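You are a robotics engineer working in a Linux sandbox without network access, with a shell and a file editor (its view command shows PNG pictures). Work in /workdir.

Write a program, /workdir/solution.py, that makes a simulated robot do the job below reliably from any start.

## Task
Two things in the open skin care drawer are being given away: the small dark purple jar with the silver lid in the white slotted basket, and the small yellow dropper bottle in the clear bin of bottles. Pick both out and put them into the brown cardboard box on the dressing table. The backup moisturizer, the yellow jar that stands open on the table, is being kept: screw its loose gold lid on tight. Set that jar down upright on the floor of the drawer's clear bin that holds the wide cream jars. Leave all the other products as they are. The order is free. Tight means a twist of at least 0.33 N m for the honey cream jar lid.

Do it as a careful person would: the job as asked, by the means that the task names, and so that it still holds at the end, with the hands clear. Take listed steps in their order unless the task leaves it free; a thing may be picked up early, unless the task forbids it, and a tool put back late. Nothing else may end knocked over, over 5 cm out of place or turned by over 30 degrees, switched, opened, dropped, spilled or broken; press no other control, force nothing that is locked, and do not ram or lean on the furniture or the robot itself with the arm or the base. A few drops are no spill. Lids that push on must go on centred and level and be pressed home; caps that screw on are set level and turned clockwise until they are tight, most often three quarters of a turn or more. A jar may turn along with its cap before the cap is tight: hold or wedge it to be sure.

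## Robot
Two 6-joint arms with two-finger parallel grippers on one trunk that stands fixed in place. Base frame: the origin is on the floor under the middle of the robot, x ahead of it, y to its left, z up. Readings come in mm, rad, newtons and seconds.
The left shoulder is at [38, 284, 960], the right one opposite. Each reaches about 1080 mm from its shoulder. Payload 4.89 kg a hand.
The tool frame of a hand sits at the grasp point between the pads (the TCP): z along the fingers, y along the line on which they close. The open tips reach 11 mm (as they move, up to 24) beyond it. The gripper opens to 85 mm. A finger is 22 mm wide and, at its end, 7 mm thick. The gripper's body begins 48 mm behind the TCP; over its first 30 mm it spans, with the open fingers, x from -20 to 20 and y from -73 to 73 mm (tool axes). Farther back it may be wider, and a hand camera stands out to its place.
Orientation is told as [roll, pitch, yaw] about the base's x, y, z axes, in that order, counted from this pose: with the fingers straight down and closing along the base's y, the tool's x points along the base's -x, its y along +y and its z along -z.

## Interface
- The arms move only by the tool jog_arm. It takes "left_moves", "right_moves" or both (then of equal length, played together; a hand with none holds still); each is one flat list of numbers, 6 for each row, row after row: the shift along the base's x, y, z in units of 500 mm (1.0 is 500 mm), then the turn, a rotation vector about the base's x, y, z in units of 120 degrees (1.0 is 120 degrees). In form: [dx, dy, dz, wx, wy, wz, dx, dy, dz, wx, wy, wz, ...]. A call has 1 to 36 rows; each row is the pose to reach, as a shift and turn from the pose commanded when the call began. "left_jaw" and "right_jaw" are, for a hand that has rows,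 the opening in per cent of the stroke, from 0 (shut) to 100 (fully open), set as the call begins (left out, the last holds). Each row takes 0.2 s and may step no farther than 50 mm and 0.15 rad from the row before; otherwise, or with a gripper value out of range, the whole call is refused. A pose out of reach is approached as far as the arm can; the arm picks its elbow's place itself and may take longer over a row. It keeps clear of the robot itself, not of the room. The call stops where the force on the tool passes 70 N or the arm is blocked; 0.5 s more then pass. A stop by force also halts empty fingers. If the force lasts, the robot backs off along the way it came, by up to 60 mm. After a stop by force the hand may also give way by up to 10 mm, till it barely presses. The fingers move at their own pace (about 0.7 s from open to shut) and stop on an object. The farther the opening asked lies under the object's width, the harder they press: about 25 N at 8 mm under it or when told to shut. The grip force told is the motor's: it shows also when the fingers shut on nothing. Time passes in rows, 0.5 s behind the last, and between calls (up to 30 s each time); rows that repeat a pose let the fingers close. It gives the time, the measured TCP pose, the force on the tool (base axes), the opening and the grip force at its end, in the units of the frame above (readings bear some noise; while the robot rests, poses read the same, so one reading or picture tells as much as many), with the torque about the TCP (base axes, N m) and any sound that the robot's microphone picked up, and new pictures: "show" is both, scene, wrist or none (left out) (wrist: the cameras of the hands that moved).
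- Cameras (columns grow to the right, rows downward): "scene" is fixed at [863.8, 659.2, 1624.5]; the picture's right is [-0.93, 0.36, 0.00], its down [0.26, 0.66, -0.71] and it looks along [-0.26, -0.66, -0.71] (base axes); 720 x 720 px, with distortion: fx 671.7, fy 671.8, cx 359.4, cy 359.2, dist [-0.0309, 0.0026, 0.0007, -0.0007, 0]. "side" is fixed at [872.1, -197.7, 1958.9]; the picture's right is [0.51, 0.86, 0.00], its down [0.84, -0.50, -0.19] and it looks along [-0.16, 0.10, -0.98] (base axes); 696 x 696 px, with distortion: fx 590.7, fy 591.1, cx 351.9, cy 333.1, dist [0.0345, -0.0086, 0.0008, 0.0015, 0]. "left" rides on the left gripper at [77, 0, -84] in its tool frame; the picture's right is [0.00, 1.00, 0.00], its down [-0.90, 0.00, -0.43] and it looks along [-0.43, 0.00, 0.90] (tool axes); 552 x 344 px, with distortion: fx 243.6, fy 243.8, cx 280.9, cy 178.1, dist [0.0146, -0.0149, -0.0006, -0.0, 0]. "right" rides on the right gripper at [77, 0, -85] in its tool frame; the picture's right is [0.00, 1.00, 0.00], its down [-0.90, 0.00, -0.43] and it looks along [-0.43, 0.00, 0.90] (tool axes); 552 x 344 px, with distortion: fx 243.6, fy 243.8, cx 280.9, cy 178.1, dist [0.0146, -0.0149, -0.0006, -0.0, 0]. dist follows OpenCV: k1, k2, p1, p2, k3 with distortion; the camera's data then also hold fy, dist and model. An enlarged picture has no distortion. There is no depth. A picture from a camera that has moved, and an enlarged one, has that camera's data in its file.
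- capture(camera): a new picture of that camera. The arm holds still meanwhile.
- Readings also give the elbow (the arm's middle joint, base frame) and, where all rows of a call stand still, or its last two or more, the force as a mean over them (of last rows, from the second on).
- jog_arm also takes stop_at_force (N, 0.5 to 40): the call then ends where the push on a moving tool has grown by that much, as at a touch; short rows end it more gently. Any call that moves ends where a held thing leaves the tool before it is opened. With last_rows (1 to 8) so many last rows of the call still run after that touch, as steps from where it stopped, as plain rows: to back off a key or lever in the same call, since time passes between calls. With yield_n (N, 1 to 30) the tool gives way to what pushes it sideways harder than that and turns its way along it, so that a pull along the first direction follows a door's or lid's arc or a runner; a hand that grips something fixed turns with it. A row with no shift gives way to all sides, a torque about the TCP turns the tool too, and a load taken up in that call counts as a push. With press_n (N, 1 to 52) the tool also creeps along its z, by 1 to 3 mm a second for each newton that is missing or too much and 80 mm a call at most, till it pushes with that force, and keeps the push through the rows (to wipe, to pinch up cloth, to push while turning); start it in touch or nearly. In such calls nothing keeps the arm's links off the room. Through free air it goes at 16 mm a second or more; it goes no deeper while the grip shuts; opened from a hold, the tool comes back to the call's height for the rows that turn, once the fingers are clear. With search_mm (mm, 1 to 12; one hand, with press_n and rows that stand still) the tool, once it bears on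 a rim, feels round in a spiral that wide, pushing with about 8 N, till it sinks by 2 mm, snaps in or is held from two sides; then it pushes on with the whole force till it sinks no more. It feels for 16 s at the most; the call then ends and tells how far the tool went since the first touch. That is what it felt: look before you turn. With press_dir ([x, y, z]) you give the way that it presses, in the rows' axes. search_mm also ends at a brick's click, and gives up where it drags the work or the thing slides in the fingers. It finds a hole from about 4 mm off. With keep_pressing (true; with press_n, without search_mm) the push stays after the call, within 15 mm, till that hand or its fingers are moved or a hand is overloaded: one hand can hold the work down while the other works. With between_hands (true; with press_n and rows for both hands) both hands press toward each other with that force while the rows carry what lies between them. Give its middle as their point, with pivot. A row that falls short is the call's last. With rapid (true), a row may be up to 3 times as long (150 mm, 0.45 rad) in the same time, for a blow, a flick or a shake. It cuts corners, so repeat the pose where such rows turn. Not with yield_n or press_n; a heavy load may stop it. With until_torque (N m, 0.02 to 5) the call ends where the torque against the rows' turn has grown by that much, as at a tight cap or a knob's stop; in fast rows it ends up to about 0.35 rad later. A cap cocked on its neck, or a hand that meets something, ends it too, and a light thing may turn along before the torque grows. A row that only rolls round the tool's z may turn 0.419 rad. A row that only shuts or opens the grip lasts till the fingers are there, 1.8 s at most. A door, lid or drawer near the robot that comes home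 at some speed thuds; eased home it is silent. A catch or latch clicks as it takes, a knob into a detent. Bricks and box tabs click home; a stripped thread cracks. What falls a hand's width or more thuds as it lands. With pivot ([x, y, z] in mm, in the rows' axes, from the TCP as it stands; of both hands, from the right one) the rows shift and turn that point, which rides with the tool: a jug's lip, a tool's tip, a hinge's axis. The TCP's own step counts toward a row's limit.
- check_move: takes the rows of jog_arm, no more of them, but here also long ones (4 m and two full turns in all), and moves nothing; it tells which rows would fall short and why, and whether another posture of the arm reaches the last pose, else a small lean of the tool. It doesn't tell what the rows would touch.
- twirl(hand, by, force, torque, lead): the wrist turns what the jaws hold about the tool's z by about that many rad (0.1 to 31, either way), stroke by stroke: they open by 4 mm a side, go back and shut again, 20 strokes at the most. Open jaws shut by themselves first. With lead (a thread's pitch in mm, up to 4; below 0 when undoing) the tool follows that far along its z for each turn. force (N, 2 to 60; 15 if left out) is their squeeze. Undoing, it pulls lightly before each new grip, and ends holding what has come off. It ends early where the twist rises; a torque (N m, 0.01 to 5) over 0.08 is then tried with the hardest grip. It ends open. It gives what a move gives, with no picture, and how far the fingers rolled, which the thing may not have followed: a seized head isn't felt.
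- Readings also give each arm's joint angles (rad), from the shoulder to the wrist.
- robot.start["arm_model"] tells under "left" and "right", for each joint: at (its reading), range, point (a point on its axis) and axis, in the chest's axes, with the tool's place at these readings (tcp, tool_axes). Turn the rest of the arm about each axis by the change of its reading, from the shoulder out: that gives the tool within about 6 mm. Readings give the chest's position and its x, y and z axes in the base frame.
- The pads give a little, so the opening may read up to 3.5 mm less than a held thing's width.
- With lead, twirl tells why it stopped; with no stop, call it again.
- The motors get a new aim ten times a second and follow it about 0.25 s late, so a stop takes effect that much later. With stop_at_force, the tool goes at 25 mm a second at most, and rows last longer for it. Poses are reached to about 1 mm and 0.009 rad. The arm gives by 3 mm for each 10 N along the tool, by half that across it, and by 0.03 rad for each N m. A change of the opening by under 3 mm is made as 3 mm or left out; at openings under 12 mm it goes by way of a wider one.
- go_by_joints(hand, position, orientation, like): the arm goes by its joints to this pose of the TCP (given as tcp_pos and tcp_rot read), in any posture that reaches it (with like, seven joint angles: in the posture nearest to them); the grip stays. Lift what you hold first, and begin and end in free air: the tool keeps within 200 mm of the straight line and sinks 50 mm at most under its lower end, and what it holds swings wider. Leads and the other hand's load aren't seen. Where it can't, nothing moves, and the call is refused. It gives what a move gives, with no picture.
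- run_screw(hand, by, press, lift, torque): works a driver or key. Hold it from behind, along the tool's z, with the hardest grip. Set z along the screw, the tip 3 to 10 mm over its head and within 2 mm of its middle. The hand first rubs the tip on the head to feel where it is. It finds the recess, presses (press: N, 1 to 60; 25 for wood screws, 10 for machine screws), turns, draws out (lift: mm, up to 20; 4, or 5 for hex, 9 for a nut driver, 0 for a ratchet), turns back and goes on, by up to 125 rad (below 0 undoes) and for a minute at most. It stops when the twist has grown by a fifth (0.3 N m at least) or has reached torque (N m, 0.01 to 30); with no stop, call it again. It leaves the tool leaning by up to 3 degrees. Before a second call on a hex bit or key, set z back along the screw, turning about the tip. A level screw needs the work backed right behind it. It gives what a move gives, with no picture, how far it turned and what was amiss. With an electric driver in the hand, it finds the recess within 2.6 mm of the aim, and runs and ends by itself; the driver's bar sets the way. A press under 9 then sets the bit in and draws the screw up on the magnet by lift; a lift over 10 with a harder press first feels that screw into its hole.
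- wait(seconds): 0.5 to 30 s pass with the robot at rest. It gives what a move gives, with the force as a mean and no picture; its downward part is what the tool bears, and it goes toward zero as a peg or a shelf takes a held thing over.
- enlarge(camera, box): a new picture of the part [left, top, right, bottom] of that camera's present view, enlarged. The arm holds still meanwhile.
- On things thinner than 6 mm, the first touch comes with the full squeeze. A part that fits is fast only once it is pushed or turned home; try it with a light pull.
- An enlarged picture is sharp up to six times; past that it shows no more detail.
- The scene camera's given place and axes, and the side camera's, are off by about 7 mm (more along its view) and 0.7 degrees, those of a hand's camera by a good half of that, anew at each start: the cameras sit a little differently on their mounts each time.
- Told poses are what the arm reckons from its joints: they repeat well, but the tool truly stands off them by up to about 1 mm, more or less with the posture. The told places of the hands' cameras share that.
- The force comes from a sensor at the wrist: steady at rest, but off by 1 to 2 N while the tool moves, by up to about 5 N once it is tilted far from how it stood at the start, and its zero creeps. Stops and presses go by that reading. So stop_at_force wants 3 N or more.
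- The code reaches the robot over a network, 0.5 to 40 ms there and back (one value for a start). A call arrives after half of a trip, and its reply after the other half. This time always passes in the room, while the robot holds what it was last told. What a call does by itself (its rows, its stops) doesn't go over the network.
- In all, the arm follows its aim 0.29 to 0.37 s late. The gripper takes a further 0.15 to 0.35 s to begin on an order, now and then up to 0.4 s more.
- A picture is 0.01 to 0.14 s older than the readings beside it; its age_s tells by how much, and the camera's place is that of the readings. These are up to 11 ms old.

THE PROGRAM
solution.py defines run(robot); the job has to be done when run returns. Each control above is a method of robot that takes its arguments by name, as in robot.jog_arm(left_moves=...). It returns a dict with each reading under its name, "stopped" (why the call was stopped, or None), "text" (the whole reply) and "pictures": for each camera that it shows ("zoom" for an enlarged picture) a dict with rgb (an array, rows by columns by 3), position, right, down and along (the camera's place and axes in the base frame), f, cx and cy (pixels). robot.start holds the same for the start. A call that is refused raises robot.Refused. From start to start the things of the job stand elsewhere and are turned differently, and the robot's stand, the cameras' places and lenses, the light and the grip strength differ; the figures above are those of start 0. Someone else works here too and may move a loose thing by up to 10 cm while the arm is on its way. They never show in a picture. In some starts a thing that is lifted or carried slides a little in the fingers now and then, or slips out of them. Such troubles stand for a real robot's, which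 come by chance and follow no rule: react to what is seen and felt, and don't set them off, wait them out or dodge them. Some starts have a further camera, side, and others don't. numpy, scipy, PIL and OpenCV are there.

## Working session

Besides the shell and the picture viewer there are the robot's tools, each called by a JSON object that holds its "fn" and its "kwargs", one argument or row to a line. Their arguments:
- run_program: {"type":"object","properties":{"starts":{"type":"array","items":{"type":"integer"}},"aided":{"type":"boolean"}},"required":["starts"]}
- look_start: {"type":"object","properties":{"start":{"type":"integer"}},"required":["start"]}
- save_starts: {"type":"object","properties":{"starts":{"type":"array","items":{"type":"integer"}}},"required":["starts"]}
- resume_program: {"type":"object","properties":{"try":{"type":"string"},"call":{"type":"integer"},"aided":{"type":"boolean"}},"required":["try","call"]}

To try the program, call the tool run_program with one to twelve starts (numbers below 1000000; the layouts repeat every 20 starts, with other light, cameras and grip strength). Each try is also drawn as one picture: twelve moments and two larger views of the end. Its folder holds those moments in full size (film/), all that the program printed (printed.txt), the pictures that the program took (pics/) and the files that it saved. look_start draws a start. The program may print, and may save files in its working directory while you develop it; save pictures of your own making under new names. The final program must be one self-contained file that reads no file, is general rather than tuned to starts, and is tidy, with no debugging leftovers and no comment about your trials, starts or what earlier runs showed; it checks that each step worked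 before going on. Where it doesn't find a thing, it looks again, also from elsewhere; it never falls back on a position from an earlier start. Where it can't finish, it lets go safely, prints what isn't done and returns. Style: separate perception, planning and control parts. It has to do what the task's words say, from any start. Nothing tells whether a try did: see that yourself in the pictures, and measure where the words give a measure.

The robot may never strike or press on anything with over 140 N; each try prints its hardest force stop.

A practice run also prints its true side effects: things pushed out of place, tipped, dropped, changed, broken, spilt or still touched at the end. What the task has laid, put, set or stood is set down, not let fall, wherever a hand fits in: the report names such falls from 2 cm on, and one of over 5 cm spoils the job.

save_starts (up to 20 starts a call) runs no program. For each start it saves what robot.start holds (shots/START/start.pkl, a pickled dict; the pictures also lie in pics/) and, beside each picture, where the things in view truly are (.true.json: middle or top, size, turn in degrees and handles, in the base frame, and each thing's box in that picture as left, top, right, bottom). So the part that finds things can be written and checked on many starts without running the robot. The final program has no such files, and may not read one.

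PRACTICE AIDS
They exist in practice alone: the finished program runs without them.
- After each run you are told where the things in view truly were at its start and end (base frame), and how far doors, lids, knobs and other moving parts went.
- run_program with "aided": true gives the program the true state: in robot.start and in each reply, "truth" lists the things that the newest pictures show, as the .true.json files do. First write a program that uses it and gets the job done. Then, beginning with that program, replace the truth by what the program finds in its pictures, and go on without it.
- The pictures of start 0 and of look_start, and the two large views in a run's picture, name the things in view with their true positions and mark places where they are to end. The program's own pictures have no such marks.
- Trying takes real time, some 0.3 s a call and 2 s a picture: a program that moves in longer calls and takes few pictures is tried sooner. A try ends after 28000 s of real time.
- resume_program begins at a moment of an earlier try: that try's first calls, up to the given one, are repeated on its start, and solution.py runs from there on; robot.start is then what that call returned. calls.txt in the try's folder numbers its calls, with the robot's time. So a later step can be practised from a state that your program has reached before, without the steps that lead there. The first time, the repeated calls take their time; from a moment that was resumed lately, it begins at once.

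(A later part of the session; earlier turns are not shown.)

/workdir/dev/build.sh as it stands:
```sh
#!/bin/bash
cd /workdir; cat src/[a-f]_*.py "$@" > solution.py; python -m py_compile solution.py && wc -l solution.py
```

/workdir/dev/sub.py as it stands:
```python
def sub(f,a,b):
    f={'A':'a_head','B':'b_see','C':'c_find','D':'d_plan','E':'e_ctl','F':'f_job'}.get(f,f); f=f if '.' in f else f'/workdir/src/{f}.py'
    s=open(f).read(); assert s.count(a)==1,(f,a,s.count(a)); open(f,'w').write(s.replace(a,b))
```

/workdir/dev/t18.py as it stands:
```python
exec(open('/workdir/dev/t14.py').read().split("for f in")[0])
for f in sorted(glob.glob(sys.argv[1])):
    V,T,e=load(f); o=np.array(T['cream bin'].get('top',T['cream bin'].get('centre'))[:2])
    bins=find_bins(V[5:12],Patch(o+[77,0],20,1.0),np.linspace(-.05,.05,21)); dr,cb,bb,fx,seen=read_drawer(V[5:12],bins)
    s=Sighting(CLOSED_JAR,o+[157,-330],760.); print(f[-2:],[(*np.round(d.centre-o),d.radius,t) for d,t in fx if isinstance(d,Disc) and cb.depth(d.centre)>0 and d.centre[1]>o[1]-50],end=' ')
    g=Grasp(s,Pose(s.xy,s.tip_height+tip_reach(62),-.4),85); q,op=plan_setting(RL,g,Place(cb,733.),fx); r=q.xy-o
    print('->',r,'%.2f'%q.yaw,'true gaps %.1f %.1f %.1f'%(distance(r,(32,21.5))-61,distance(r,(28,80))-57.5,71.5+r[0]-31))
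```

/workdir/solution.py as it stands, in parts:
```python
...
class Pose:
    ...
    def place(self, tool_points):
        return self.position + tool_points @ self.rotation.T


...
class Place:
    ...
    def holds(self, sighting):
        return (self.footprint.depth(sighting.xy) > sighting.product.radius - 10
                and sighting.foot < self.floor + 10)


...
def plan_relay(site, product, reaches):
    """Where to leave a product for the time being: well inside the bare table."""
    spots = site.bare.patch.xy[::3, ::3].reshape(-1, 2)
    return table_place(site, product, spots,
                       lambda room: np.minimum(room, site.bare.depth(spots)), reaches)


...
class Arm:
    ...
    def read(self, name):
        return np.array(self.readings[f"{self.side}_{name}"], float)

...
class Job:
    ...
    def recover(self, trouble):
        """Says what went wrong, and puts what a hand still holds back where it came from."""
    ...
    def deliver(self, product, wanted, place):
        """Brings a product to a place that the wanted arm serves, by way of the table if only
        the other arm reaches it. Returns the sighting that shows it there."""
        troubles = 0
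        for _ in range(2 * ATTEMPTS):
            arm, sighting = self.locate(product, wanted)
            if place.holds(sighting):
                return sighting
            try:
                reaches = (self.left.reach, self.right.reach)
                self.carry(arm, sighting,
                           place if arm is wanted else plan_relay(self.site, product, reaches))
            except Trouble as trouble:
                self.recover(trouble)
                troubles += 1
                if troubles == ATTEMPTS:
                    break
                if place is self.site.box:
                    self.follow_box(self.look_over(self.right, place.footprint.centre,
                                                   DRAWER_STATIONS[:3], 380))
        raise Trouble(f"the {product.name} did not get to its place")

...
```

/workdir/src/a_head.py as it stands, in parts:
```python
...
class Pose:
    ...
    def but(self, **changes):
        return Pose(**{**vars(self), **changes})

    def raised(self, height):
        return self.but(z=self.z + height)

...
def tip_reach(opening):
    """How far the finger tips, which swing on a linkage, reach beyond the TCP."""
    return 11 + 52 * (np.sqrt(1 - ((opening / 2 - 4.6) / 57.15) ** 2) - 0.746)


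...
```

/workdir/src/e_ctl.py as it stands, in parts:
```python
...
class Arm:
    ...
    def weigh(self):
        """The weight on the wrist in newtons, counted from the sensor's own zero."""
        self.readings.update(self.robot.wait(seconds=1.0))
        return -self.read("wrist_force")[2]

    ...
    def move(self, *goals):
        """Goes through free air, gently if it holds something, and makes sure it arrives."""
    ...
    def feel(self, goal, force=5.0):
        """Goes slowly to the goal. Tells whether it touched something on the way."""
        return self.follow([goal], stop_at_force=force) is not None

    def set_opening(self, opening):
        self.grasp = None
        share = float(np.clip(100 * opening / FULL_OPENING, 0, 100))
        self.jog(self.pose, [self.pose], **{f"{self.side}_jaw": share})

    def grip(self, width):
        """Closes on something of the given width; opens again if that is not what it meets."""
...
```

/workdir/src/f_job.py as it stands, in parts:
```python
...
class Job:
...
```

```bash
cd /workdir && grep -n -B3 -A3 "PIC 27" runs/022_start9/log.txt | cut -c1-200; cat > dev/exp.py <<'EOF'

def dev_run(robot):
    job = Job(robot); arm = job.left; p = arm.pose
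    arm.set_opening(72); arm.weigh()
    t = [x for x in arm.robot.capture(camera='left')['truth'] if x['name'] == 'honey cream jar'][0]; print(t)
    g = p.but(xy=t['centre'][:2], z=733 + 26 + tip_reach(62))
    arm.move(g.raised(90)); print(arm.feel(g, 6)); arm.grip(62); arm.move(g.raised(25)); print(arm.feel(g.raised(-7))); arm.set_opening(72); arm.move(g.raised(200))
EOF
dev/build.sh dev/tail.py dev/exp.py
```

```text
119-90 246.2 left 1 {'stop_at_force': 6.0} [777.6  -8.2 804.1] [-0.38 -0.   -0.  ] miss 0.4 w 85.1 g 0.0 F [-0.4  0.1  0.4] T [-0.02 -0.04  0.  ]
120-91 248.2 left 1 {'left_jaw': 62.35} [777.5  -8.5 804.5] [-0.37 -0.    0.  ] miss 0.5 w 61.4 g 24.8 F [-0.8 -0.4  1.1] T [-0.03 -0.01 -0.02]
121-92 255.5 left 33 {} [586.7 373.4 896. ] [ 3.03 -0.    0.  ] miss 0.9 w 61.4 g 24.9 F [-0.6 -1.3 -1.2] T [ 0.18 -0.07  0.02]
122:93   PIC 27 set_down/carry/deliver/keep_moisturizer
123-    slide_in_fingers 0.1s closed jar pic 27 [ 0. -0.] score 0.24 along -1.0 dz 2.0 true 0.7 dz 0.3 tilt 0
124-94 261.4 left 6 {'stop_at_force': 5.0} [586.5 372.8 777.7] [ 3.04 -0.   -0.01] miss 7.4 w 61.4 g 24.6 F [-0.7 -0.8 -1.8] T [ 0.11 -0.06  0.01] stopped in row 6 (left hand): the force on the tool c
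125-95 262.6 left 1 {'left_jaw': 82.35} [585.9 372.1 777.8] [ 3.04 -0.   -0.01] miss 0.9 w 70.7 g 0.1 F [ 0.1 -1.   0.1] T [0.13 0.05 0.  ]
1498 solution.py
```

{"fn": "resume_program", "kwargs": {
  "try": "022_start9",
  "call": 93,
  "aided": true
}}

```text
start 9: the program ran to its end; ended at 272 s after 10 calls; force stops 0; side effects: none; picture: runs/026_start9/film.png
truly, at the start (base frame, mm): retinol cream jar middle [757.0, 179.0, 779.0], turned 0.0 degrees; give-away box middle [836.0, -410.0, 805.0], turned -39.0 degrees; glow oil bottle middle [817.0, 338.0, 757.0], turned -90.0 degrees; honey cream jar middle [851.0, 56.0, 780.0], turned 147.0 degrees; cream bin top [618.0, 335.0, 734.0], turned -90.0 degrees; rose lotion bottle cap middle [669.0, 246.0, 807.0], turned -90.0 degrees; neck cream jar lid middle [577.0, 260.0, 790.0], turned -90.0 degrees; vitamin serum bottle cap middle [721.0, 283.0, 802.0], turned -90.0 degrees; renewing serum bottle dropper middle [722.0, 247.0, 786.0], turned -90.0 degrees; essence bottle cap middle [765.0, 251.0, 809.0], turned -90.0 degrees; cream spatula middle [650.0, 356.0, 780.0], turned -62.0 degrees; day lotion bottle cap middle [781.0, 342.0, 813.0], turned -90.0 degrees; peptide serum bottle dropper middle [768.0, 295.0, 783.0], turned -90.0 degrees; plumping cream jar lid middle [650.0, 356.0, 771.0], turned -90.0 degrees; neck cream jar middle [577.0, 260.0, 764.0], turned -90.0 degrees; rose lotion bottle middle [669.0, 246.0, 768.0], turned -90.0 degrees
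truly, at the end (base frame, mm): retinol cream jar middle [758.0, 179.0, 779.0], turned 0.0 degrees; give-away box middle [836.0, -410.0, 805.0], turned -39.0 degrees; glow oil bottle middle [817.0, 338.0, 757.0], turned -90.0 degrees; honey cream jar middle [588.0, 378.0, 753.0], turned -22.0 degrees; cream bin top [618.0, 335.0, 734.0], turned -90.0 degrees; honey cream jar lid middle [588.0, 378.0, 771.0], turned -105.0 degrees; cream spatula middle [650.0, 356.0, 780.0], turned -62.0 degrees; barrier cream jar lid middle [646.0, 415.0, 776.0], turned -90.0 degrees; plumping cream jar lid middle [650.0, 356.0, 771.0], turned -90.0 degrees; neck cream jar lid middle [577.0, 260.0, 790.0], turned -90.0 degrees; rose lotion bottle cap middle [669.0, 246.0, 807.0], turned -90.0 degrees; barrier cream jar middle [646.0, 415.0, 757.0], turned -90.0 degrees; plumping cream jar middle [650.0, 356.0, 755.0], turned -90.0 degrees; vitamin serum bottle cap middle [721.0, 283.0, 802.0], turned -90.0 degrees; cream bin middle [618.0, 335.0, 757.0], turned -90.0 degrees; neck cream jar middle [577.0, 260.0, 764.0], turned -90.0 degrees
truly, parts that move: skin care drawer slides from 0 (shut) to 445 (open) mm: 445 at the start, 444.9 to 445 on the way, 444.9 at the end
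{'name': 'honey cream jar', 'centre': [587.0, 378.0, 753.0], 'size': [62.0, 61.0, 40.0], 'yaw': -22.0, 'tilt': 0, 'foot_top_z': [733.0, 773.0]}
False
True
```

```bash
cd /workdir && cat > /tmp/e.py <<'EOF'
exec(open('dev/sub.py').read())
sub('F','''        the other arm reaches it. Returns the sighting that shows it there."""
        troubles = 0
''','''        the other arm reaches it. One that has merely fallen there is set down anew. Returns
        the sighting that shows it there."""
        troubles, set_down = 0, True
''')
sub('F','''            if place.holds(sighting):
''','''            if set_down and place.holds(sighting):
''')
sub('F','''plan_relay(self.site, product, reaches))
            except Trouble as trouble:
                self.recover(trouble)
                troubles += 1
''','''plan_relay(self.site, product, reaches))
                set_down = True
            except Trouble as trouble:
                self.recover(trouble)
                troubles, set_down = troubles + 1, False
''')
EOF
python /tmp/e.py && dev/build.sh dev/tail.py && python -c "import ast;ast.parse(open('solution.py').read())"
```

```text
1493 solution.py
```

{"fn": "run_program", "kwargs": {
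  "starts": [32,101,102,106,107,108,110,111,113,115],
  "aided": true
}}

```text
start 32: the program ran to its end; ended at 476 s after 174 calls; force stops 0; side effects: none; picture: runs/027_start32/film.png
truly, at the start (base frame, mm): retinol cream jar middle [657.0, 229.0, 779.0], turned 0.0 degrees; give-away box middle [740.0, -225.0, 805.0], turned 176.0 degrees; glow oil bottle middle [717.0, 388.0, 757.0], turned -90.0 degrees; honey cream jar middle [685.0, 23.0, 780.0], turned -2.0 degrees; cream bin top [518.0, 385.0, 734.0], turned -90.0 degrees; rose lotion bottle cap middle [569.0, 296.0, 807.0], turned -90.0 degrees; renewing serum bottle dropper middle [622.0, 298.0, 786.0], turned -90.0 degrees; vitamin serum bottle cap middle [621.0, 333.0, 802.0], turned -90.0 degrees; essence bottle cap middle [665.0, 301.0, 809.0], turned -90.0 degrees; neck cream jar lid middle [477.0, 310.0, 790.0], turned -90.0 degrees; day lotion bottle cap middle [681.0, 392.0, 813.0], turned -90.0 degrees; peptide serum bottle dropper middle [668.0, 345.0, 783.0], turned -90.0 degrees; retinol cream jar lid middle [657.0, 229.0, 794.0], turned 0.0 degrees; lip scrub jar lid middle [592.0, 247.0, 775.0], turned 111.0 degrees; rose lotion bottle middle [569.0, 296.0, 768.0], turned -90.0 degrees; cream spatula middle [550.0, 406.0, 780.0], turned -62.0 degrees
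truly, at the end (base frame, mm): retinol cream jar middle [713.0, -223.0, 785.0], turned 20.0 degrees; give-away box middle [740.0, -225.0, 805.0], turned 176.0 degrees; glow oil bottle middle [799.0, -229.0, 787.0], turned -109.0 degrees; honey cream jar middle [486.0, 422.0, 753.0], turned 163.0 degrees; cream bin top [518.0, 385.0, 734.0], turned -90.0 degrees; rose lotion bottle cap middle [569.0, 296.0, 807.0], turned -90.0 degrees; cream spatula middle [550.0, 407.0, 780.0], turned -62.0 degrees; neck cream jar lid middle [477.0, 310.0, 790.0], turned -90.0 degrees; honey cream jar lid middle [486.0, 422.0, 771.0], turned -21.0 degrees; barrier cream jar lid middle [546.0, 465.0, 776.0], turned -90.0 degrees; plumping cream jar lid middle [550.0, 407.0, 771.0], turned -90.0 degrees; vitamin serum bottle cap middle [621.0, 333.0, 802.0], turned -90.0 degrees; day lotion bottle cap middle [681.0, 392.0, 813.0], turned -90.0 degrees; renewing serum bottle dropper middle [622.0, 298.0, 786.0], turned -90.0 degrees; barrier cream jar middle [546.0, 465.0, 757.0], turned -90.0 degrees; plumping cream jar middle [550.0, 407.0, 755.0], turned -90.0 degrees
truly, parts that move: skin care drawer slides from 0 (shut) to 445 (open) mm: 444.9 at the start, 444.9 to 444.9 on the way, 444.9 at the end
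@ 97 pic 25 Trouble: the closed jar slipped out of the fingers.
The job is done.

start 101: the program ran to its end; ended at 437 s after 159 calls; force stops 0; side effects: none; picture: runs/027_start101/film.png
truly, at the start (base frame, mm): retinol cream jar middle [707.0, 229.0, 779.0], turned 0.0 degrees; give-away box middle [802.0, -458.0, 805.0], turned 120.0 degrees; glow oil bottle middle [767.0, 388.0, 757.0], turned -90.0 degrees; honey cream jar middle [811.0, 96.0, 780.0], turned -59.0 degrees; cream bin top [568.0, 385.0, 734.0], turned -90.0 degrees; rose lotion bottle cap middle [619.0, 296.0, 807.0], turned -90.0 degrees; vitamin serum bottle cap middle [671.0, 333.0, 802.0], turned -90.0 degrees; neck cream jar lid middle [527.0, 310.0, 790.0], turned -90.0 degrees; cream spatula middle [600.0, 406.0, 780.0], turned -62.0 degrees; renewing serum bottle dropper middle [672.0, 297.0, 786.0], turned -90.0 degrees; day lotion bottle cap middle [731.0, 392.0, 813.0], turned -90.0 degrees; plumping cream jar lid middle [600.0, 406.0, 771.0], turned -90.0 degrees; essence bottle cap middle [715.0, 301.0, 809.0], turned -90.0 degrees; barrier cream jar lid middle [596.0, 465.0, 776.0], turned -90.0 degrees; peptide serum bottle dropper middle [718.0, 345.0, 783.0], turned -90.0 degrees; plumping cream jar middle [600.0, 406.0, 755.0], turned -90.0 degrees
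truly, at the end (base frame, mm): retinol cream jar middle [792.0, -441.0, 785.0], turned 4.0 degrees; give-away box middle [802.0, -458.0, 805.0], turned 120.0 degrees; glow oil bottle middle [832.0, -509.0, 787.0], turned 161.0 degrees; honey cream jar middle [536.0, 423.0, 753.0], turned 115.0 degrees; cream bin top [568.0, 385.0, 734.0], turned -90.0 degrees; neck cream jar lid middle [527.0, 310.0, 790.0], turned -90.0 degrees; honey cream jar lid middle [536.0, 423.0, 771.0], turned -117.0 degrees; cream spatula middle [600.0, 406.0, 780.0], turned -62.0 degrees; rose lotion bottle cap middle [619.0, 296.0, 807.0], turned -90.0 degrees; barrier cream jar lid middle [596.0, 465.0, 776.0], turned -90.0 degrees; plumping cream jar lid middle [600.0, 406.0, 771.0], turned -90.0 degrees; vitamin serum bottle cap middle [671.0, 333.0, 802.0], turned -90.0 degrees; neck cream jar middle [527.0, 310.0, 764.0], turned -90.0 degrees; barrier cream jar middle [596.0, 465.0, 757.0], turned -90.0 degrees; plumping cream jar middle [600.0, 406.0, 755.0], turned -90.0 degrees; cream bin middle [568.0, 385.0, 757.0], turned -90.0 degrees
truly, parts that move: skin care drawer slides from 0 (shut) to 445 (open) mm: 444.9 at the start, 444.9 to 444.9 on the way, 444.9 at the end
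The job is done.

start 102: the program ran to its end; ended at 407 s after 147 calls; force stops 0; side effects: none; picture: runs/027_start102/film.png
truly, at the start (base frame, mm): retinol cream jar middle [657.0, 129.0, 779.0], turned 0.0 degrees; give-away box middle [712.0, -501.0, 805.0], turned 108.0 degrees; glow oil bottle middle [717.0, 288.0, 757.0], turned -90.0 degrees; honey cream jar middle [669.0, -162.0, 780.0], turned 115.0 degrees; cream bin top [518.0, 285.0, 734.0], turned -90.0 degrees; rose lotion bottle cap middle [569.0, 196.0, 807.0], turned -90.0 degrees; vitamin serum bottle cap middle [621.0, 233.0, 802.0], turned -90.0 degrees; renewing serum bottle dropper middle [622.0, 197.0, 786.0], turned -90.0 degrees; day lotion bottle cap middle [681.0, 292.0, 813.0], turned -90.0 degrees; essence bottle cap middle [665.0, 201.0, 809.0], turned -90.0 degrees; neck cream jar lid middle [477.0, 210.0, 790.0], turned -90.0 degrees; peptide serum bottle dropper middle [668.0, 245.0, 783.0], turned -90.0 degrees; cream spatula middle [550.0, 306.0, 780.0], turned -62.0 degrees; plumping cream jar lid middle [550.0, 306.0, 771.0], turned -90.0 degrees; retinol cream jar lid middle [657.0, 129.0, 794.0], turned 0.0 degrees; lip scrub jar lid middle [592.0, 147.0, 775.0], turned 111.0 degrees
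truly, at the end (base frame, mm): retinol cream jar middle [706.0, -474.0, 785.0], turned -33.0 degrees; give-away box middle [712.0, -501.0, 805.0], turned 108.0 degrees; glow oil bottle middle [728.0, -552.0, 787.0], turned 162.0 degrees; honey cream jar middle [485.0, 321.0, 753.0], turned -76.0 degrees; cream bin top [518.0, 285.0, 734.0], turned -90.0 degrees; barrier cream jar lid middle [546.0, 365.0, 776.0], turned -90.0 degrees; honey cream jar lid middle [485.0, 321.0, 771.0], turned -128.0 degrees; cream spatula middle [550.0, 306.0, 780.0], turned -62.0 degrees; plumping cream jar lid middle [550.0, 306.0, 771.0], turned -90.0 degrees; barrier cream jar middle [546.0, 365.0, 757.0], turned -90.0 degrees; face mist bottle cap middle [695.0, 376.0, 801.0], turned -50.0 degrees; day lotion bottle cap middle [681.0, 292.0, 813.0], turned -90.0 degrees; plumping cream jar middle [550.0, 306.0, 755.0], turned -90.0 degrees; retinol cream jar lid middle [706.0, -474.0, 799.0], turned -33.0 degrees; neck cream jar lid middle [477.0, 210.0, 790.0], turned -90.0 degrees; vitamin serum bottle cap middle [621.0, 233.0, 802.0], turned -90.0 degrees
truly, parts that move: skin care drawer slides from 0 (shut) to 445 (open) mm: 444.8 at the start, 444.8 to 444.8 on the way, 444.8 at the end
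The job is done.

start 106: the program ran to its end; ended at 416 s after 148 calls; force stops 0; side effects: none; picture: runs/027_start106/film.png
truly, at the start (base frame, mm): retinol cream jar middle [707.0, 129.0, 779.0], turned 0.0 degrees; give-away box middle [793.0, -500.0, 805.0], turned 52.0 degrees; glow oil bottle middle [767.0, 288.0, 757.0], turned -90.0 degrees; honey cream jar middle [750.0, -104.0, 780.0], turned -10.0 degrees; cream bin top [568.0, 285.0, 734.0], turned -90.0 degrees; rose lotion bottle cap middle [619.0, 196.0, 807.0], turned -90.0 degrees; neck cream jar lid middle [527.0, 210.0, 790.0], turned -90.0 degrees; vitamin serum bottle cap middle [671.0, 233.0, 802.0], turned -90.0 degrees; cream spatula middle [600.0, 306.0, 780.0], turned -62.0 degrees; renewing serum bottle dropper middle [672.0, 197.0, 786.0], turned -90.0 degrees; plumping cream jar lid middle [600.0, 306.0, 771.0], turned -90.0 degrees; day lotion bottle cap middle [731.0, 292.0, 813.0], turned -90.0 degrees; barrier cream jar lid middle [596.0, 365.0, 776.0], turned -90.0 degrees; essence bottle cap middle [715.0, 201.0, 809.0], turned -90.0 degrees; neck cream jar middle [527.0, 210.0, 764.0], turned -90.0 degrees; peptide serum bottle dropper middle [718.0, 245.0, 783.0], turned -90.0 degrees
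truly, at the end (base frame, mm): retinol cream jar middle [792.0, -496.0, 785.0], turned -5.0 degrees; give-away box middle [793.0, -500.0, 805.0], turned 52.0 degrees; glow oil bottle middle [820.0, -430.0, 787.0], turned -56.0 degrees; honey cream jar middle [538.0, 321.0, 753.0], turned 150.0 degrees; cream bin top [568.0, 285.0, 734.0], turned -90.0 degrees; barrier cream jar lid middle [596.0, 365.0, 776.0], turned -90.0 degrees; honey cream jar lid middle [538.0, 321.0, 771.0], turned -136.0 degrees; cream spatula middle [600.0, 306.0, 780.0], turned -62.0 degrees; plumping cream jar lid middle [600.0, 306.0, 771.0], turned -90.0 degrees; barrier cream jar middle [596.0, 365.0, 757.0], turned -90.0 degrees; neck cream jar lid middle [527.0, 210.0, 790.0], turned -90.0 degrees; plumping cream jar middle [600.0, 306.0, 755.0], turned -90.0 degrees; cream bin middle [568.0, 285.0, 757.0], turned -90.0 degrees; rose lotion bottle cap middle [619.0, 196.0, 807.0], turned -90.0 degrees; day lotion bottle cap middle [731.0, 292.0, 813.0], turned -90.0 degrees; vitamin serum bottle cap middle [671.0, 233.0, 802.0], turned -90.0 degrees
truly, parts that move: skin care drawer slides from 0 (shut) to 445 (open) mm: 445 at the start, 445 to 445 on the way, 445 at the end
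The job is done.

start 107: the program ran to its end; ended at 459 s after 169 calls; force stops 0; side effects: none; picture: runs/027_start107/film.png
truly, at the start (base frame, mm): retinol cream jar middle [657.0, 179.0, 779.0], turned 0.0 degrees; give-away box middle [756.0, -476.0, 805.0], turned 93.0 degrees; glow oil bottle middle [717.0, 338.0, 757.0], turned -90.0 degrees; honey cream jar middle [753.0, 72.0, 780.0], turned -167.0 degrees; cream bin top [518.0, 335.0, 734.0], turned -90.0 degrees; essence bottle cap middle [665.0, 251.0, 809.0], turned -90.0 degrees; renewing serum bottle dropper middle [622.0, 247.0, 786.0], turned -90.0 degrees; vitamin serum bottle cap middle [621.0, 283.0, 802.0], turned -90.0 degrees; rose lotion bottle cap middle [569.0, 246.0, 807.0], turned -90.0 degrees; day lotion bottle cap middle [681.0, 342.0, 813.0], turned -90.0 degrees; peptide serum bottle dropper middle [668.0, 295.0, 783.0], turned -90.0 degrees; retinol cream jar lid middle [657.0, 179.0, 794.0], turned 0.0 degrees; black serum bottle dropper middle [718.0, 249.0, 781.0], turned -89.0 degrees; calming serum bottle dropper middle [708.0, 296.0, 774.0], turned -90.0 degrees; lip scrub jar lid middle [592.0, 197.0, 775.0], turned 111.0 degrees; renewing serum bottle middle [622.0, 247.0, 766.0], turned -90.0 degrees
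truly, at the end (base frame, mm): retinol cream jar middle [755.0, -447.0, 785.0], turned -40.0 degrees; give-away box middle [756.0, -476.0, 805.0], turned 93.0 degrees; glow oil bottle middle [758.0, -531.0, 781.0], turned 4.0 degrees; honey cream jar middle [487.0, 371.0, 753.0], turned -4.0 degrees; cream bin top [518.0, 335.0, 734.0], turned -90.0 degrees; barrier cream jar lid middle [546.0, 415.0, 776.0], turned -90.0 degrees; honey cream jar lid middle [487.0, 371.0, 771.0], turned -131.0 degrees; cream spatula middle [550.0, 356.0, 780.0], turned -62.0 degrees; plumping cream jar lid middle [550.0, 356.0, 771.0], turned -90.0 degrees; neck cream jar lid middle [477.0, 260.0, 790.0], turned -90.0 degrees; rose lotion bottle cap middle [569.0, 246.0, 807.0], turned -90.0 degrees; barrier cream jar middle [546.0, 415.0, 757.0], turned -90.0 degrees; day lotion bottle cap middle [681.0, 342.0, 813.0], turned -90.0 degrees; vitamin serum bottle cap middle [621.0, 283.0, 802.0], turned -90.0 degrees; plumping cream jar middle [550.0, 356.0, 755.0], turned -90.0 degrees; face mist bottle cap middle [695.0, 426.0, 801.0], turned -50.0 degrees
truly, parts that move: skin care drawer slides from 0 (shut) to 445 (open) mm: 444.9 at the start, 444.9 to 444.9 on the way, 444.9 at the end
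@ 142 pic 38 Trouble: the yellow dropper bottle slipped out of the fingers.
The job is done.

start 108: the program ran to its end; ended at 423 s after 160 calls; force stops 0; side effects: none; picture: runs/027_start108/film.png
truly, at the start (base frame, mm): retinol cream jar middle [707.0, 229.0, 779.0], turned 0.0 degrees; give-away box middle [769.0, -339.0, 805.0], turned -81.0 degrees; glow oil bottle middle [767.0, 388.0, 757.0], turned -90.0 degrees; honey cream jar middle [731.0, 8.0, 780.0], turned -106.0 degrees; cream bin top [568.0, 385.0, 734.0], turned -90.0 degrees; neck cream jar lid middle [527.0, 310.0, 790.0], turned -90.0 degrees; rose lotion bottle cap middle [619.0, 296.0, 807.0], turned -90.0 degrees; renewing serum bottle dropper middle [672.0, 298.0, 786.0], turned -90.0 degrees; neck cream jar middle [527.0, 310.0, 764.0], turned -90.0 degrees; vitamin serum bottle cap middle [671.0, 333.0, 802.0], turned -90.0 degrees; lip scrub jar lid middle [642.0, 247.0, 775.0], turned 111.0 degrees; lip care stick middle [537.0, 241.0, 750.0], turned -96.0 degrees; long lip serum pen middle [559.0, 216.0, 753.0], turned -93.0 degrees; lip shine stick middle [546.0, 257.0, 750.0], turned 92.0 degrees; essence bottle cap middle [715.0, 301.0, 809.0], turned -90.0 degrees; rose lotion bottle middle [619.0, 296.0, 768.0], turned -90.0 degrees
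truly, at the end (base frame, mm): retinol cream jar middle [767.0, -344.0, 785.0], turned -5.0 degrees; give-away box middle [769.0, -339.0, 805.0], turned -81.0 degrees; glow oil bottle middle [751.0, -273.0, 787.0], turned -34.0 degrees; honey cream jar middle [536.0, 424.0, 753.0], turned 76.0 degrees; cream bin top [568.0, 385.0, 734.0], turned -90.0 degrees; neck cream jar lid middle [527.0, 310.0, 790.0], turned -90.0 degrees; honey cream jar lid middle [536.0, 424.0, 771.0], turned -78.0 degrees; cream spatula middle [600.0, 407.0, 780.0], turned -62.0 degrees; rose lotion bottle cap middle [620.0, 296.0, 807.0], turned -90.0 degrees; barrier cream jar lid middle [596.0, 465.0, 776.0], turned -90.0 degrees; plumping cream jar lid middle [600.0, 407.0, 771.0], turned -90.0 degrees; vitamin serum bottle cap middle [671.0, 333.0, 802.0], turned -90.0 degrees; neck cream jar middle [527.0, 310.0, 764.0], turned -90.0 degrees; barrier cream jar middle [596.0, 465.0, 757.0], turned -90.0 degrees; plumping cream jar middle [600.0, 407.0, 755.0], turned -90.0 degrees; cream bin middle [568.0, 385.0, 757.0], turned -90.0 degrees
truly, parts that move: skin care drawer slides from 0 (shut) to 445 (open) mm: 444.6 at the start, 444.6 to 444.6 on the way, 444.6 at the end
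The job is done.

start 110: the program ran to its end; ended at 529 s after 196 calls; force stops 0; side effects: none; picture: runs/027_start110/film.png
truly, at the start (base frame, mm): retinol cream jar middle [707.0, 179.0, 779.0], turned 0.0 degrees; give-away box middle [801.0, -315.0, 805.0], turned -99.0 degrees; glow oil bottle middle [767.0, 338.0, 757.0], turned -90.0 degrees; honey cream jar middle [739.0, -40.0, 780.0], turned 94.0 degrees; cream bin top [568.0, 335.0, 734.0], turned -90.0 degrees; rose lotion bottle cap middle [619.0, 246.0, 807.0], turned -90.0 degrees; vitamin serum bottle cap middle [671.0, 283.0, 802.0], turned -90.0 degrees; renewing serum bottle dropper middle [672.0, 247.0, 786.0], turned -90.0 degrees; day lotion bottle cap middle [731.0, 342.0, 813.0], turned -90.0 degrees; essence bottle cap middle [715.0, 251.0, 809.0], turned -90.0 degrees; neck cream jar lid middle [527.0, 260.0, 790.0], turned -90.0 degrees; cream spatula middle [600.0, 356.0, 780.0], turned -62.0 degrees; peptide serum bottle dropper middle [718.0, 295.0, 783.0], turned -90.0 degrees; plumping cream jar lid middle [600.0, 356.0, 771.0], turned -90.0 degrees; barrier cream jar lid middle [596.0, 415.0, 776.0], turned -90.0 degrees; rose lotion bottle middle [619.0, 246.0, 768.0], turned -90.0 degrees
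truly, at the end (base frame, mm): retinol cream jar middle [798.0, -314.0, 785.0], turned 10.0 degrees; give-away box middle [801.0, -315.0, 805.0], turned -99.0 degrees; glow oil bottle middle [796.0, -245.0, 787.0], turned -54.0 degrees; honey cream jar middle [535.0, 372.0, 753.0], turned 16.0 degrees; cream bin top [568.0, 335.0, 734.0], turned -90.0 degrees; honey cream jar lid middle [535.0, 372.0, 771.0], turned 86.0 degrees; barrier cream jar lid middle [596.0, 415.0, 776.0], turned -90.0 degrees; cream spatula middle [600.0, 356.0, 780.0], turned -62.0 degrees; neck cream jar lid middle [527.0, 260.0, 790.0], turned -90.0 degrees; plumping cream jar lid middle [600.0, 356.0, 771.0], turned -90.0 degrees; barrier cream jar middle [596.0, 415.0, 757.0], turned -90.0 degrees; rose lotion bottle cap middle [619.0, 246.0, 807.0], turned -90.0 degrees; plumping cream jar middle [600.0, 356.0, 755.0], turned -90.0 degrees; vitamin serum bottle cap middle [671.0, 283.0, 802.0], turned -90.0 degrees; cream bin middle [568.0, 335.0, 757.0], turned -90.0 degrees; neck cream jar middle [527.0, 260.0, 764.0], turned -90.0 degrees
truly, parts that move: skin care drawer slides from 0 (shut) to 445 (open) mm: 444.9 at the start, 444.9 to 444.9 on the way, 444.9 at the end
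@ 33 pic 15 Trouble: the open jar is no longer where it was.
@ 139 pic 35 Trouble: the purple jar slipped out of the fingers.
The job is done.

start 111: the program ran to its end; ended at 641 s after 233 calls; force stops 0; side effects: none; picture: runs/027_start111/film.png
truly, at the start (base frame, mm): retinol cream jar middle [707.0, 179.0, 779.0], turned 0.0 degrees; give-away box middle [768.0, -365.0, 805.0], turned -113.0 degrees; glow oil bottle middle [767.0, 338.0, 757.0], turned -90.0 degrees; honey cream jar middle [702.0, 45.0, 780.0], turned -29.0 degrees; cream bin top [568.0, 335.0, 734.0], turned -90.0 degrees; neck cream jar lid middle [527.0, 260.0, 790.0], turned -90.0 degrees; rose lotion bottle cap middle [619.0, 246.0, 807.0], turned -90.0 degrees; vitamin serum bottle cap middle [671.0, 283.0, 802.0], turned -90.0 degrees; neck cream jar middle [527.0, 260.0, 764.0], turned -90.0 degrees; renewing serum bottle dropper middle [672.0, 248.0, 786.0], turned -90.0 degrees; cream spatula middle [600.0, 356.0, 780.0], turned -62.0 degrees; plumping cream jar lid middle [600.0, 356.0, 771.0], turned -90.0 degrees; essence bottle cap middle [715.0, 251.0, 809.0], turned -90.0 degrees; rose lotion bottle middle [619.0, 246.0, 768.0], turned -90.0 degrees; lip shine stick middle [546.0, 207.0, 750.0], turned 92.0 degrees; lip care stick middle [537.0, 191.0, 750.0], turned -96.0 degrees
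truly, at the end (base frame, mm): retinol cream jar middle [762.0, -361.0, 785.0], turned 56.0 degrees; give-away box middle [768.0, -365.0, 805.0], turned -113.0 degrees; glow oil bottle middle [722.0, -417.0, 787.0], turned -35.0 degrees; honey cream jar middle [729.0, 3.0, 780.0], turned -59.0 degrees; cream bin top [568.0, 335.0, 734.0], turned -90.0 degrees; barrier cream jar lid middle [596.0, 415.0, 776.0], turned -90.0 degrees; cream spatula middle [600.0, 356.0, 780.0], turned -62.0 degrees; neck cream jar lid middle [527.0, 260.0, 790.0], turned -90.0 degrees; plumping cream jar lid middle [600.0, 356.0, 771.0], turned -90.0 degrees; barrier cream jar middle [596.0, 415.0, 757.0], turned -90.0 degrees; rose lotion bottle cap middle [619.0, 246.0, 807.0], turned -90.0 degrees; glow oil bottle dropper middle [722.0, -417.0, 805.0], turned -35.0 degrees; plumping cream jar middle [600.0, 356.0, 755.0], turned -90.0 degrees; vitamin serum bottle cap middle [671.0, 283.0, 802.0], turned -90.0 degrees; cream bin middle [568.0, 335.0, 757.0], turned -90.0 degrees; neck cream jar middle [527.0, 260.0, 764.0], turned -90.0 degrees
truly, parts that move: skin care drawer slides from 0 (shut) to 445 (open) mm: 445 at the start, 445 to 445 on the way, 445 at the end
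@ 33 pic 15 Trouble: the open jar is no longer where it was.
@ 106 pic 30 Trouble: the closed jar does not come to stand.
@ 119 pic 33 Trouble: the closed jar does not come to stand.
@ 132 pic 36 Trouble: the closed jar does not come to stand.
@ 145 pic 39 Trouble: the closed jar does not come to stand.
@ 158 pic 42 Trouble: the closed jar does not come to stand.
@ 171 pic 45 Trouble: the closed jar does not come to stand.
@ 174 pic 45 Trouble: the closed jar did not get to its place.
Not done: closing the yellow jar and storing it in the cream bin.

start 113: the program ran to its end; ended at 427 s after 158 calls; force stops 0; side effects: none; picture: runs/027_start113/film.png
truly, at the start (base frame, mm): retinol cream jar middle [757.0, 179.0, 779.0], turned 0.0 degrees; give-away box middle [848.0, -548.0, 805.0], turned -50.0 degrees; glow oil bottle middle [817.0, 338.0, 757.0], turned -90.0 degrees; honey cream jar middle [783.0, 18.0, 780.0], turned 159.0 degrees; cream bin top [618.0, 335.0, 734.0], turned -90.0 degrees; neck cream jar lid middle [577.0, 260.0, 790.0], turned -90.0 degrees; rose lotion bottle cap middle [669.0, 246.0, 807.0], turned -90.0 degrees; vitamin serum bottle cap middle [721.0, 283.0, 802.0], turned -90.0 degrees; renewing serum bottle dropper middle [722.0, 247.0, 786.0], turned -90.0 degrees; neck cream jar middle [577.0, 260.0, 764.0], turned -90.0 degrees; cream spatula middle [650.0, 356.0, 780.0], turned -62.0 degrees; plumping cream jar lid middle [650.0, 356.0, 771.0], turned -90.0 degrees; essence bottle cap middle [765.0, 251.0, 809.0], turned -90.0 degrees; rose lotion bottle middle [669.0, 246.0, 768.0], turned -90.0 degrees; lip scrub jar lid middle [692.0, 197.0, 775.0], turned 111.0 degrees; lip shine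 stick middle [596.0, 207.0, 750.0], turned 92.0 degrees
truly, at the end (base frame, mm): retinol cream jar middle [833.0, -541.0, 785.0], turned -9.0 degrees; give-away box middle [848.0, -548.0, 805.0], turned -50.0 degrees; glow oil bottle middle [888.0, -594.0, 787.0], turned -153.0 degrees; honey cream jar middle [584.0, 373.0, 753.0], turned -45.0 degrees; cream bin top [618.0, 335.0, 734.0], turned -90.0 degrees; honey cream jar lid middle [584.0, 373.0, 771.0], turned -140.0 degrees; neck cream jar lid middle [577.0, 260.0, 790.0], turned -90.0 degrees; barrier cream jar lid middle [646.0, 415.0, 776.0], turned -90.0 degrees; cream spatula middle [650.0, 356.0, 780.0], turned -62.0 degrees; plumping cream jar lid middle [650.0, 356.0, 771.0], turned -90.0 degrees; barrier cream jar middle [646.0, 415.0, 757.0], turned -90.0 degrees; rose lotion bottle cap middle [669.0, 246.0, 807.0], turned -90.0 degrees; neck cream jar middle [577.0, 260.0, 764.0], turned -90.0 degrees; plumping cream jar middle [650.0, 356.0, 755.0], turned -90.0 degrees; cream bin middle [618.0, 335.0, 757.0], turned -90.0 degrees; vitamin serum bottle cap middle [721.0, 283.0, 802.0], turned -90.0 degrees
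truly, parts that move: skin care drawer slides from 0 (shut) to 445 (open) mm: 445 at the start, 445 to 445 on the way, 445 at the end
The job is done.

start 115: the program ran to its end; ended at 440 s after 159 calls; force stops 0; side effects: none; picture: runs/027_start115/film.png
truly, at the start (base frame, mm): retinol cream jar middle [707.0, 179.0, 779.0], turned 0.0 degrees; give-away box middle [809.0, -500.0, 805.0], turned 84.0 degrees; glow oil bottle middle [767.0, 338.0, 757.0], turned -90.0 degrees; honey cream jar middle [771.0, 49.0, 780.0], turned 133.0 degrees; cream bin top [568.0, 335.0, 734.0], turned -90.0 degrees; neck cream jar lid middle [527.0, 260.0, 790.0], turned -90.0 degrees; rose lotion bottle cap middle [619.0, 246.0, 807.0], turned -90.0 degrees; neck cream jar middle [527.0, 260.0, 764.0], turned -90.0 degrees; vitamin serum bottle cap middle [671.0, 283.0, 802.0], turned -90.0 degrees; renewing serum bottle dropper middle [672.0, 248.0, 786.0], turned -90.0 degrees; cream spatula middle [600.0, 356.0, 780.0], turned -62.0 degrees; plumping cream jar lid middle [600.0, 356.0, 771.0], turned -90.0 degrees; rose lotion bottle middle [619.0, 246.0, 768.0], turned -90.0 degrees; lip shine stick middle [546.0, 207.0, 750.0], turned 92.0 degrees; lip care stick middle [537.0, 191.0, 750.0], turned -96.0 degrees; lip shine stick cap middle [519.0, 206.0, 745.0], turned 92.0 degrees
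truly, at the end (base frame, mm): retinol cream jar middle [803.0, -512.0, 785.0], turned 5.0 degrees; give-away box middle [809.0, -500.0, 805.0], turned 84.0 degrees; glow oil bottle middle [817.0, -440.0, 787.0], turned -26.0 degrees; honey cream jar middle [537.0, 370.0, 753.0], turned -65.0 degrees; cream bin top [568.0, 335.0, 734.0], turned -90.0 degrees; honey cream jar lid middle [537.0, 370.0, 771.0], turned -134.0 degrees; barrier cream jar lid middle [596.0, 415.0, 776.0], turned -90.0 degrees; cream spatula middle [600.0, 357.0, 780.0], turned -62.0 degrees; neck cream jar lid middle [527.0, 260.0, 790.0], turned -90.0 degrees; plumping cream jar lid middle [600.0, 356.0, 771.0], turned -90.0 degrees; barrier cream jar middle [596.0, 415.0, 757.0], turned -90.0 degrees; rose lotion bottle cap middle [619.0, 246.0, 807.0], turned -90.0 degrees; plumping cream jar middle [600.0, 356.0, 755.0], turned -90.0 degrees; vitamin serum bottle cap middle [671.0, 283.0, 802.0], turned -90.0 degrees; cream bin middle [568.0, 335.0, 757.0], turned -90.0 degrees; neck cream jar middle [527.0, 260.0, 764.0], turned -90.0 degrees
truly, parts that move: skin care drawer slides from 0 (shut) to 445 (open) mm: 445 at the start, 445 to 445 on the way, 445 at the end
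The job is done.
```

```bash
cd /workdir && awk '$1>=98 && $1<=122' runs/027_start111/log.txt | grep -v "^ " | cut -c1-190; grep -E "plan_setting|find_standing .* closed|best_outline" runs/027_start111/log.txt | cut -c1-170; python dev/t18.py 'runs/027_start111' | cut -c1-400
```

```text
98 249.7 left 29 {} [707.1 -41.4 936.1] [-1.97  0.   -0.  ] miss 0.6 w 74.5 g 0.0 F [-0.3 -0.1 -0.3] T [ 0.02 -0.04  0.  ]
99   PIC 28 locate/deliver/keep_moisturizer
100 255.1 left 1 {'left_jaw': 100.0} [707.1 -41.4 936.1] [-1.96  0.   -0.  ] miss 0.0 w 85.3 g 0.1 F [-0.3 -0.2 -0.2] T [ 0.04 -0.04  0.  ]
101 259.1 left 17 {} [724.5   0.4 834.8] [-0.39 -0.   -0.  ] miss 0.5 w 85.3 g 0.1 F [-0.4 -0.5 -0.1] T [ 0.07 -0.06 -0.01]
102   PIC 29 pick/pick/carry/deliver
103 261.0 left 1 {'stop_at_force': 6.0} [724.8   0.6 804.1] [-0.38 -0.    0.01] miss 0.3 w 85.3 g 0.1 F [-0.5 -0.3  0. ] T [ 0.04 -0.08  0.01]
104 263.1 left 1 {'left_jaw': 62.35} [724.8   0.5 804.4] [-0.39 -0.    0.01] miss 0.3 w 61.6 g 44.3 F [-0.9 -0.5  0. ] T [ 0.06 -0.1   0.  ]
105 268.7 left 25 {} [549.7 294.8 896.7] [-2.85  0.    0.  ] miss 0.7 w 61.6 g 44.4 F [ 0.  -0.8 -2.5] T [ 0.12 -0.02  0.  ]
106 271.8 left 6 {'stop_at_force': 5.0} [549.3 295.3 843. ] [-2.85  0.    0.  ] miss 72.7 w 61.6 g 44.1 F [-0.4 -0.3 -2.1] T [ 0.04 -0.07  0.  ] stopped in row 3 (left hand): the force on th
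107 277.8 left 27 {} [724.1   1.2 824.4] [-0.4 -0.  -0. ] miss 0.7 w 61.6 g 44.6 F [-0.2  0.1 -2.4] T [ 0.   -0.02  0.  ]
108 279.6 left 2 {'stop_at_force': 5.0} [725.1   0.3 804.4] [-0.39 -0.    0.  ] miss 10.1 w 61.6 g 44.3 F [-0.4  0.  -1.5] T [ 0.01 -0.04  0.01] stopped in row 2 (left hand): the force on th
109 280.8 left 1 {'left_jaw': 100.0} [725.1   0.3 804.5] [-0.39 -0.    0.  ] miss 0.1 w 85.0 g 0.0 F [-0.4  0.1  0. ] T [ 0.   -0.06  0.01]
110 284.9 left 17 {} [707.5 -41.  936.2] [-1.96 -0.   -0.  ] miss 0.6 w 85.0 g 0.0 F [-0.6 -0.2 -0.3] T [ 0.03 -0.08 -0.02]
111   PIC 30 locate/deliver/keep_moisturizer
112 291.3 left 29 {} [742.3  42.2 936.1] [ 1.18 -0.    0.  ] miss 0.5 w 85.0 g 0.1 F [-0.5 -0.7 -0.3] T [ 0.09 -0.09 -0.02]
113   PIC 31 locate/deliver/keep_moisturizer
114 299.0 left 17 {} [725.6   0.7 834.5] [-0.39  0.   -0.01] miss 0.9 w 85.0 g 0.0 F [ 0.  -0.3 -0.2] T [ 0.06  0.   -0.01]
115   PIC 32 pick/pick/carry/deliver
116 300.8 left 1 {'stop_at_force': 6.0} [725.5   1.4 804.5] [-0.4  0.   0. ] miss 0.2 w 85.0 g 0.2 F [-0.1 -0.7  0.1] T [ 0.11 -0.02  0.01]
117 302.2 left 1 {'left_jaw': 62.35} [725.5   1.4 804.6] [-0.4  0.   0. ] miss 0.1 w 61.6 g 35.9 F [-0.2 -0.8  0.3] T [ 0.09 -0.01  0.  ]
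118 307.9 left 25 {} [549.2 294.9 896. ] [-2.85 -0.    0.  ] miss 0.4 w 61.6 g 36.5 F [-0.2 -0.6 -2. ] T [ 0.09 -0.05  0.  ]
119 311.0 left 6 {'stop_at_force': 5.0} [549.6 294.8 843. ] [-2.85 -0.01  0.  ] miss 72.7 w 61.6 g 36.2 F [-0.2 -0.1 -1.8] T [ 0.   -0.04 -0.01] stopped in row 3 (left hand): the force on th
120 317.0 left 27 {} [725.2   1.4 824.3] [-0.39  0.   -0.  ] miss 0.4 w 61.6 g 36.0 F [-0.3  0.  -2.1] T [ 0.   -0.04 -0.01]
121 318.7 left 2 {'stop_at_force': 5.0} [725.6   1.3 804.7] [-0.39  0.   -0.  ] miss 10.4 w 61.6 g 36.3 F [ 0.  -0.4 -1.8] T [ 0.06 -0.01  0.  ] stopped in row 2 (left hand): the force on th
122 319.9 left 1 {'left_jaw': 100.0} [725.6   1.3 804.9] [-0.38  0.   -0.  ] miss 0.2 w 85.3 g 0.1 F [-0.3 -0.4  0.3] T [ 0.06 -0.04  0.  ]
    best_outline 0.1s 0.71 [ 764.8  -361.94] 1.160
    best_outline 0.1s 0.70 [ 764.8  -361.94] 1.180
    best_outline 0.1s 0.42 [ 669.1  -149.91] 0.010
    best_outline 0.1s 0.55 [648.1 332.1] 0.000
    best_outline 0.1s 0.50 [648.1 337.1] 0.005
    best_outline 0.1s 0.59 [647.1 300.1] 0.005
    best_outline 0.0s 0.71 [880.28 302.18] 0.005
    plan_setting 0.0s [722.6    0.63 792.33] yaw 1.44
    plan_setting 0.0s [722.6    0.63 792.33] yaw 0.39
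    find_standing 0.4s closed jar pics [25, 26] [723.7   0.3] foot 760.0 across None err [-1.3  0.3] dz 0 tilt 0
    find_standing 0.5s closed jar pics [27, 28] [724.7   0.8] foot 760.0 across None err [-0.3  0.8] dz 0 tilt 0
    plan_setting 3.7s [549.1  294.72 777.33] yaw -2.85
    find_standing 0.4s closed jar pics [30, 31] [725.6   1.3] foot 760.0 across None err [0.6 0.3] dz 0 tilt 0
    plan_setting 3.2s [549.1  294.72 777.33] yaw -2.85
    find_standing 0.4s closed jar pics [33, 34] [726.1   1.8] foot 760.0 across None err [ 0.1 -0.2] dz 0 tilt 0
    plan_setting 3.1s [549.1  294.72 777.33] yaw -2.85
    find_standing 0.4s closed jar pics [36, 37] [727.6   2.5] foot 760.0 across None err [-0.4  0.5] dz 0 tilt 0
    plan_setting 3.3s [549.1  296.72 777.33] yaw -2.85
    find_standing 0.4s closed jar pics [39, 40] [728.3   2.4] foot 760.0 across None err [-0.7  0.4] dz 0 tilt 0
    plan_setting 3.1s [549.1  296.72 777.33] yaw -2.85
    find_standing 0.4s closed jar pics [42, 43] [728.4   2.9] foot 760.0 across None err [ 0.4 -0.1] dz 0 tilt 0
    plan_setting 3.3s [549.1  296.72 777.33] yaw -2.85
    plan_setting 0.0s [ 760.1  -111.9   810.02] yaw 2.05
    plan_setting 0.4s [ 760.8  -359.94  814.02] yaw -1.01
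    best_outline 0.1s 0.42 [ 766.89 -364.47] 1.200
    best_outline 0.0s 0.41 [ 765.89 -363.47] 1.180
    plan_setting 0.0s [ 760.1  -111.9   829.93] yaw -0.05
    plan_setting 0.5s [ 719.89 -417.47  833.93] yaw 1.15
    best_outline 0.1s 0.41 [ 765.27 -360.56] 1.200
    best_outline 0.0s 0.43 [ 766.27 -362.56] 1.180
11 [(26.0, 76.0, 26.5, 782.0), (31.0, 19.0, 31.0, 778.0)] -> [-19.   -40.38] -2.85 true gaps 19.2 71.7 21.5
```

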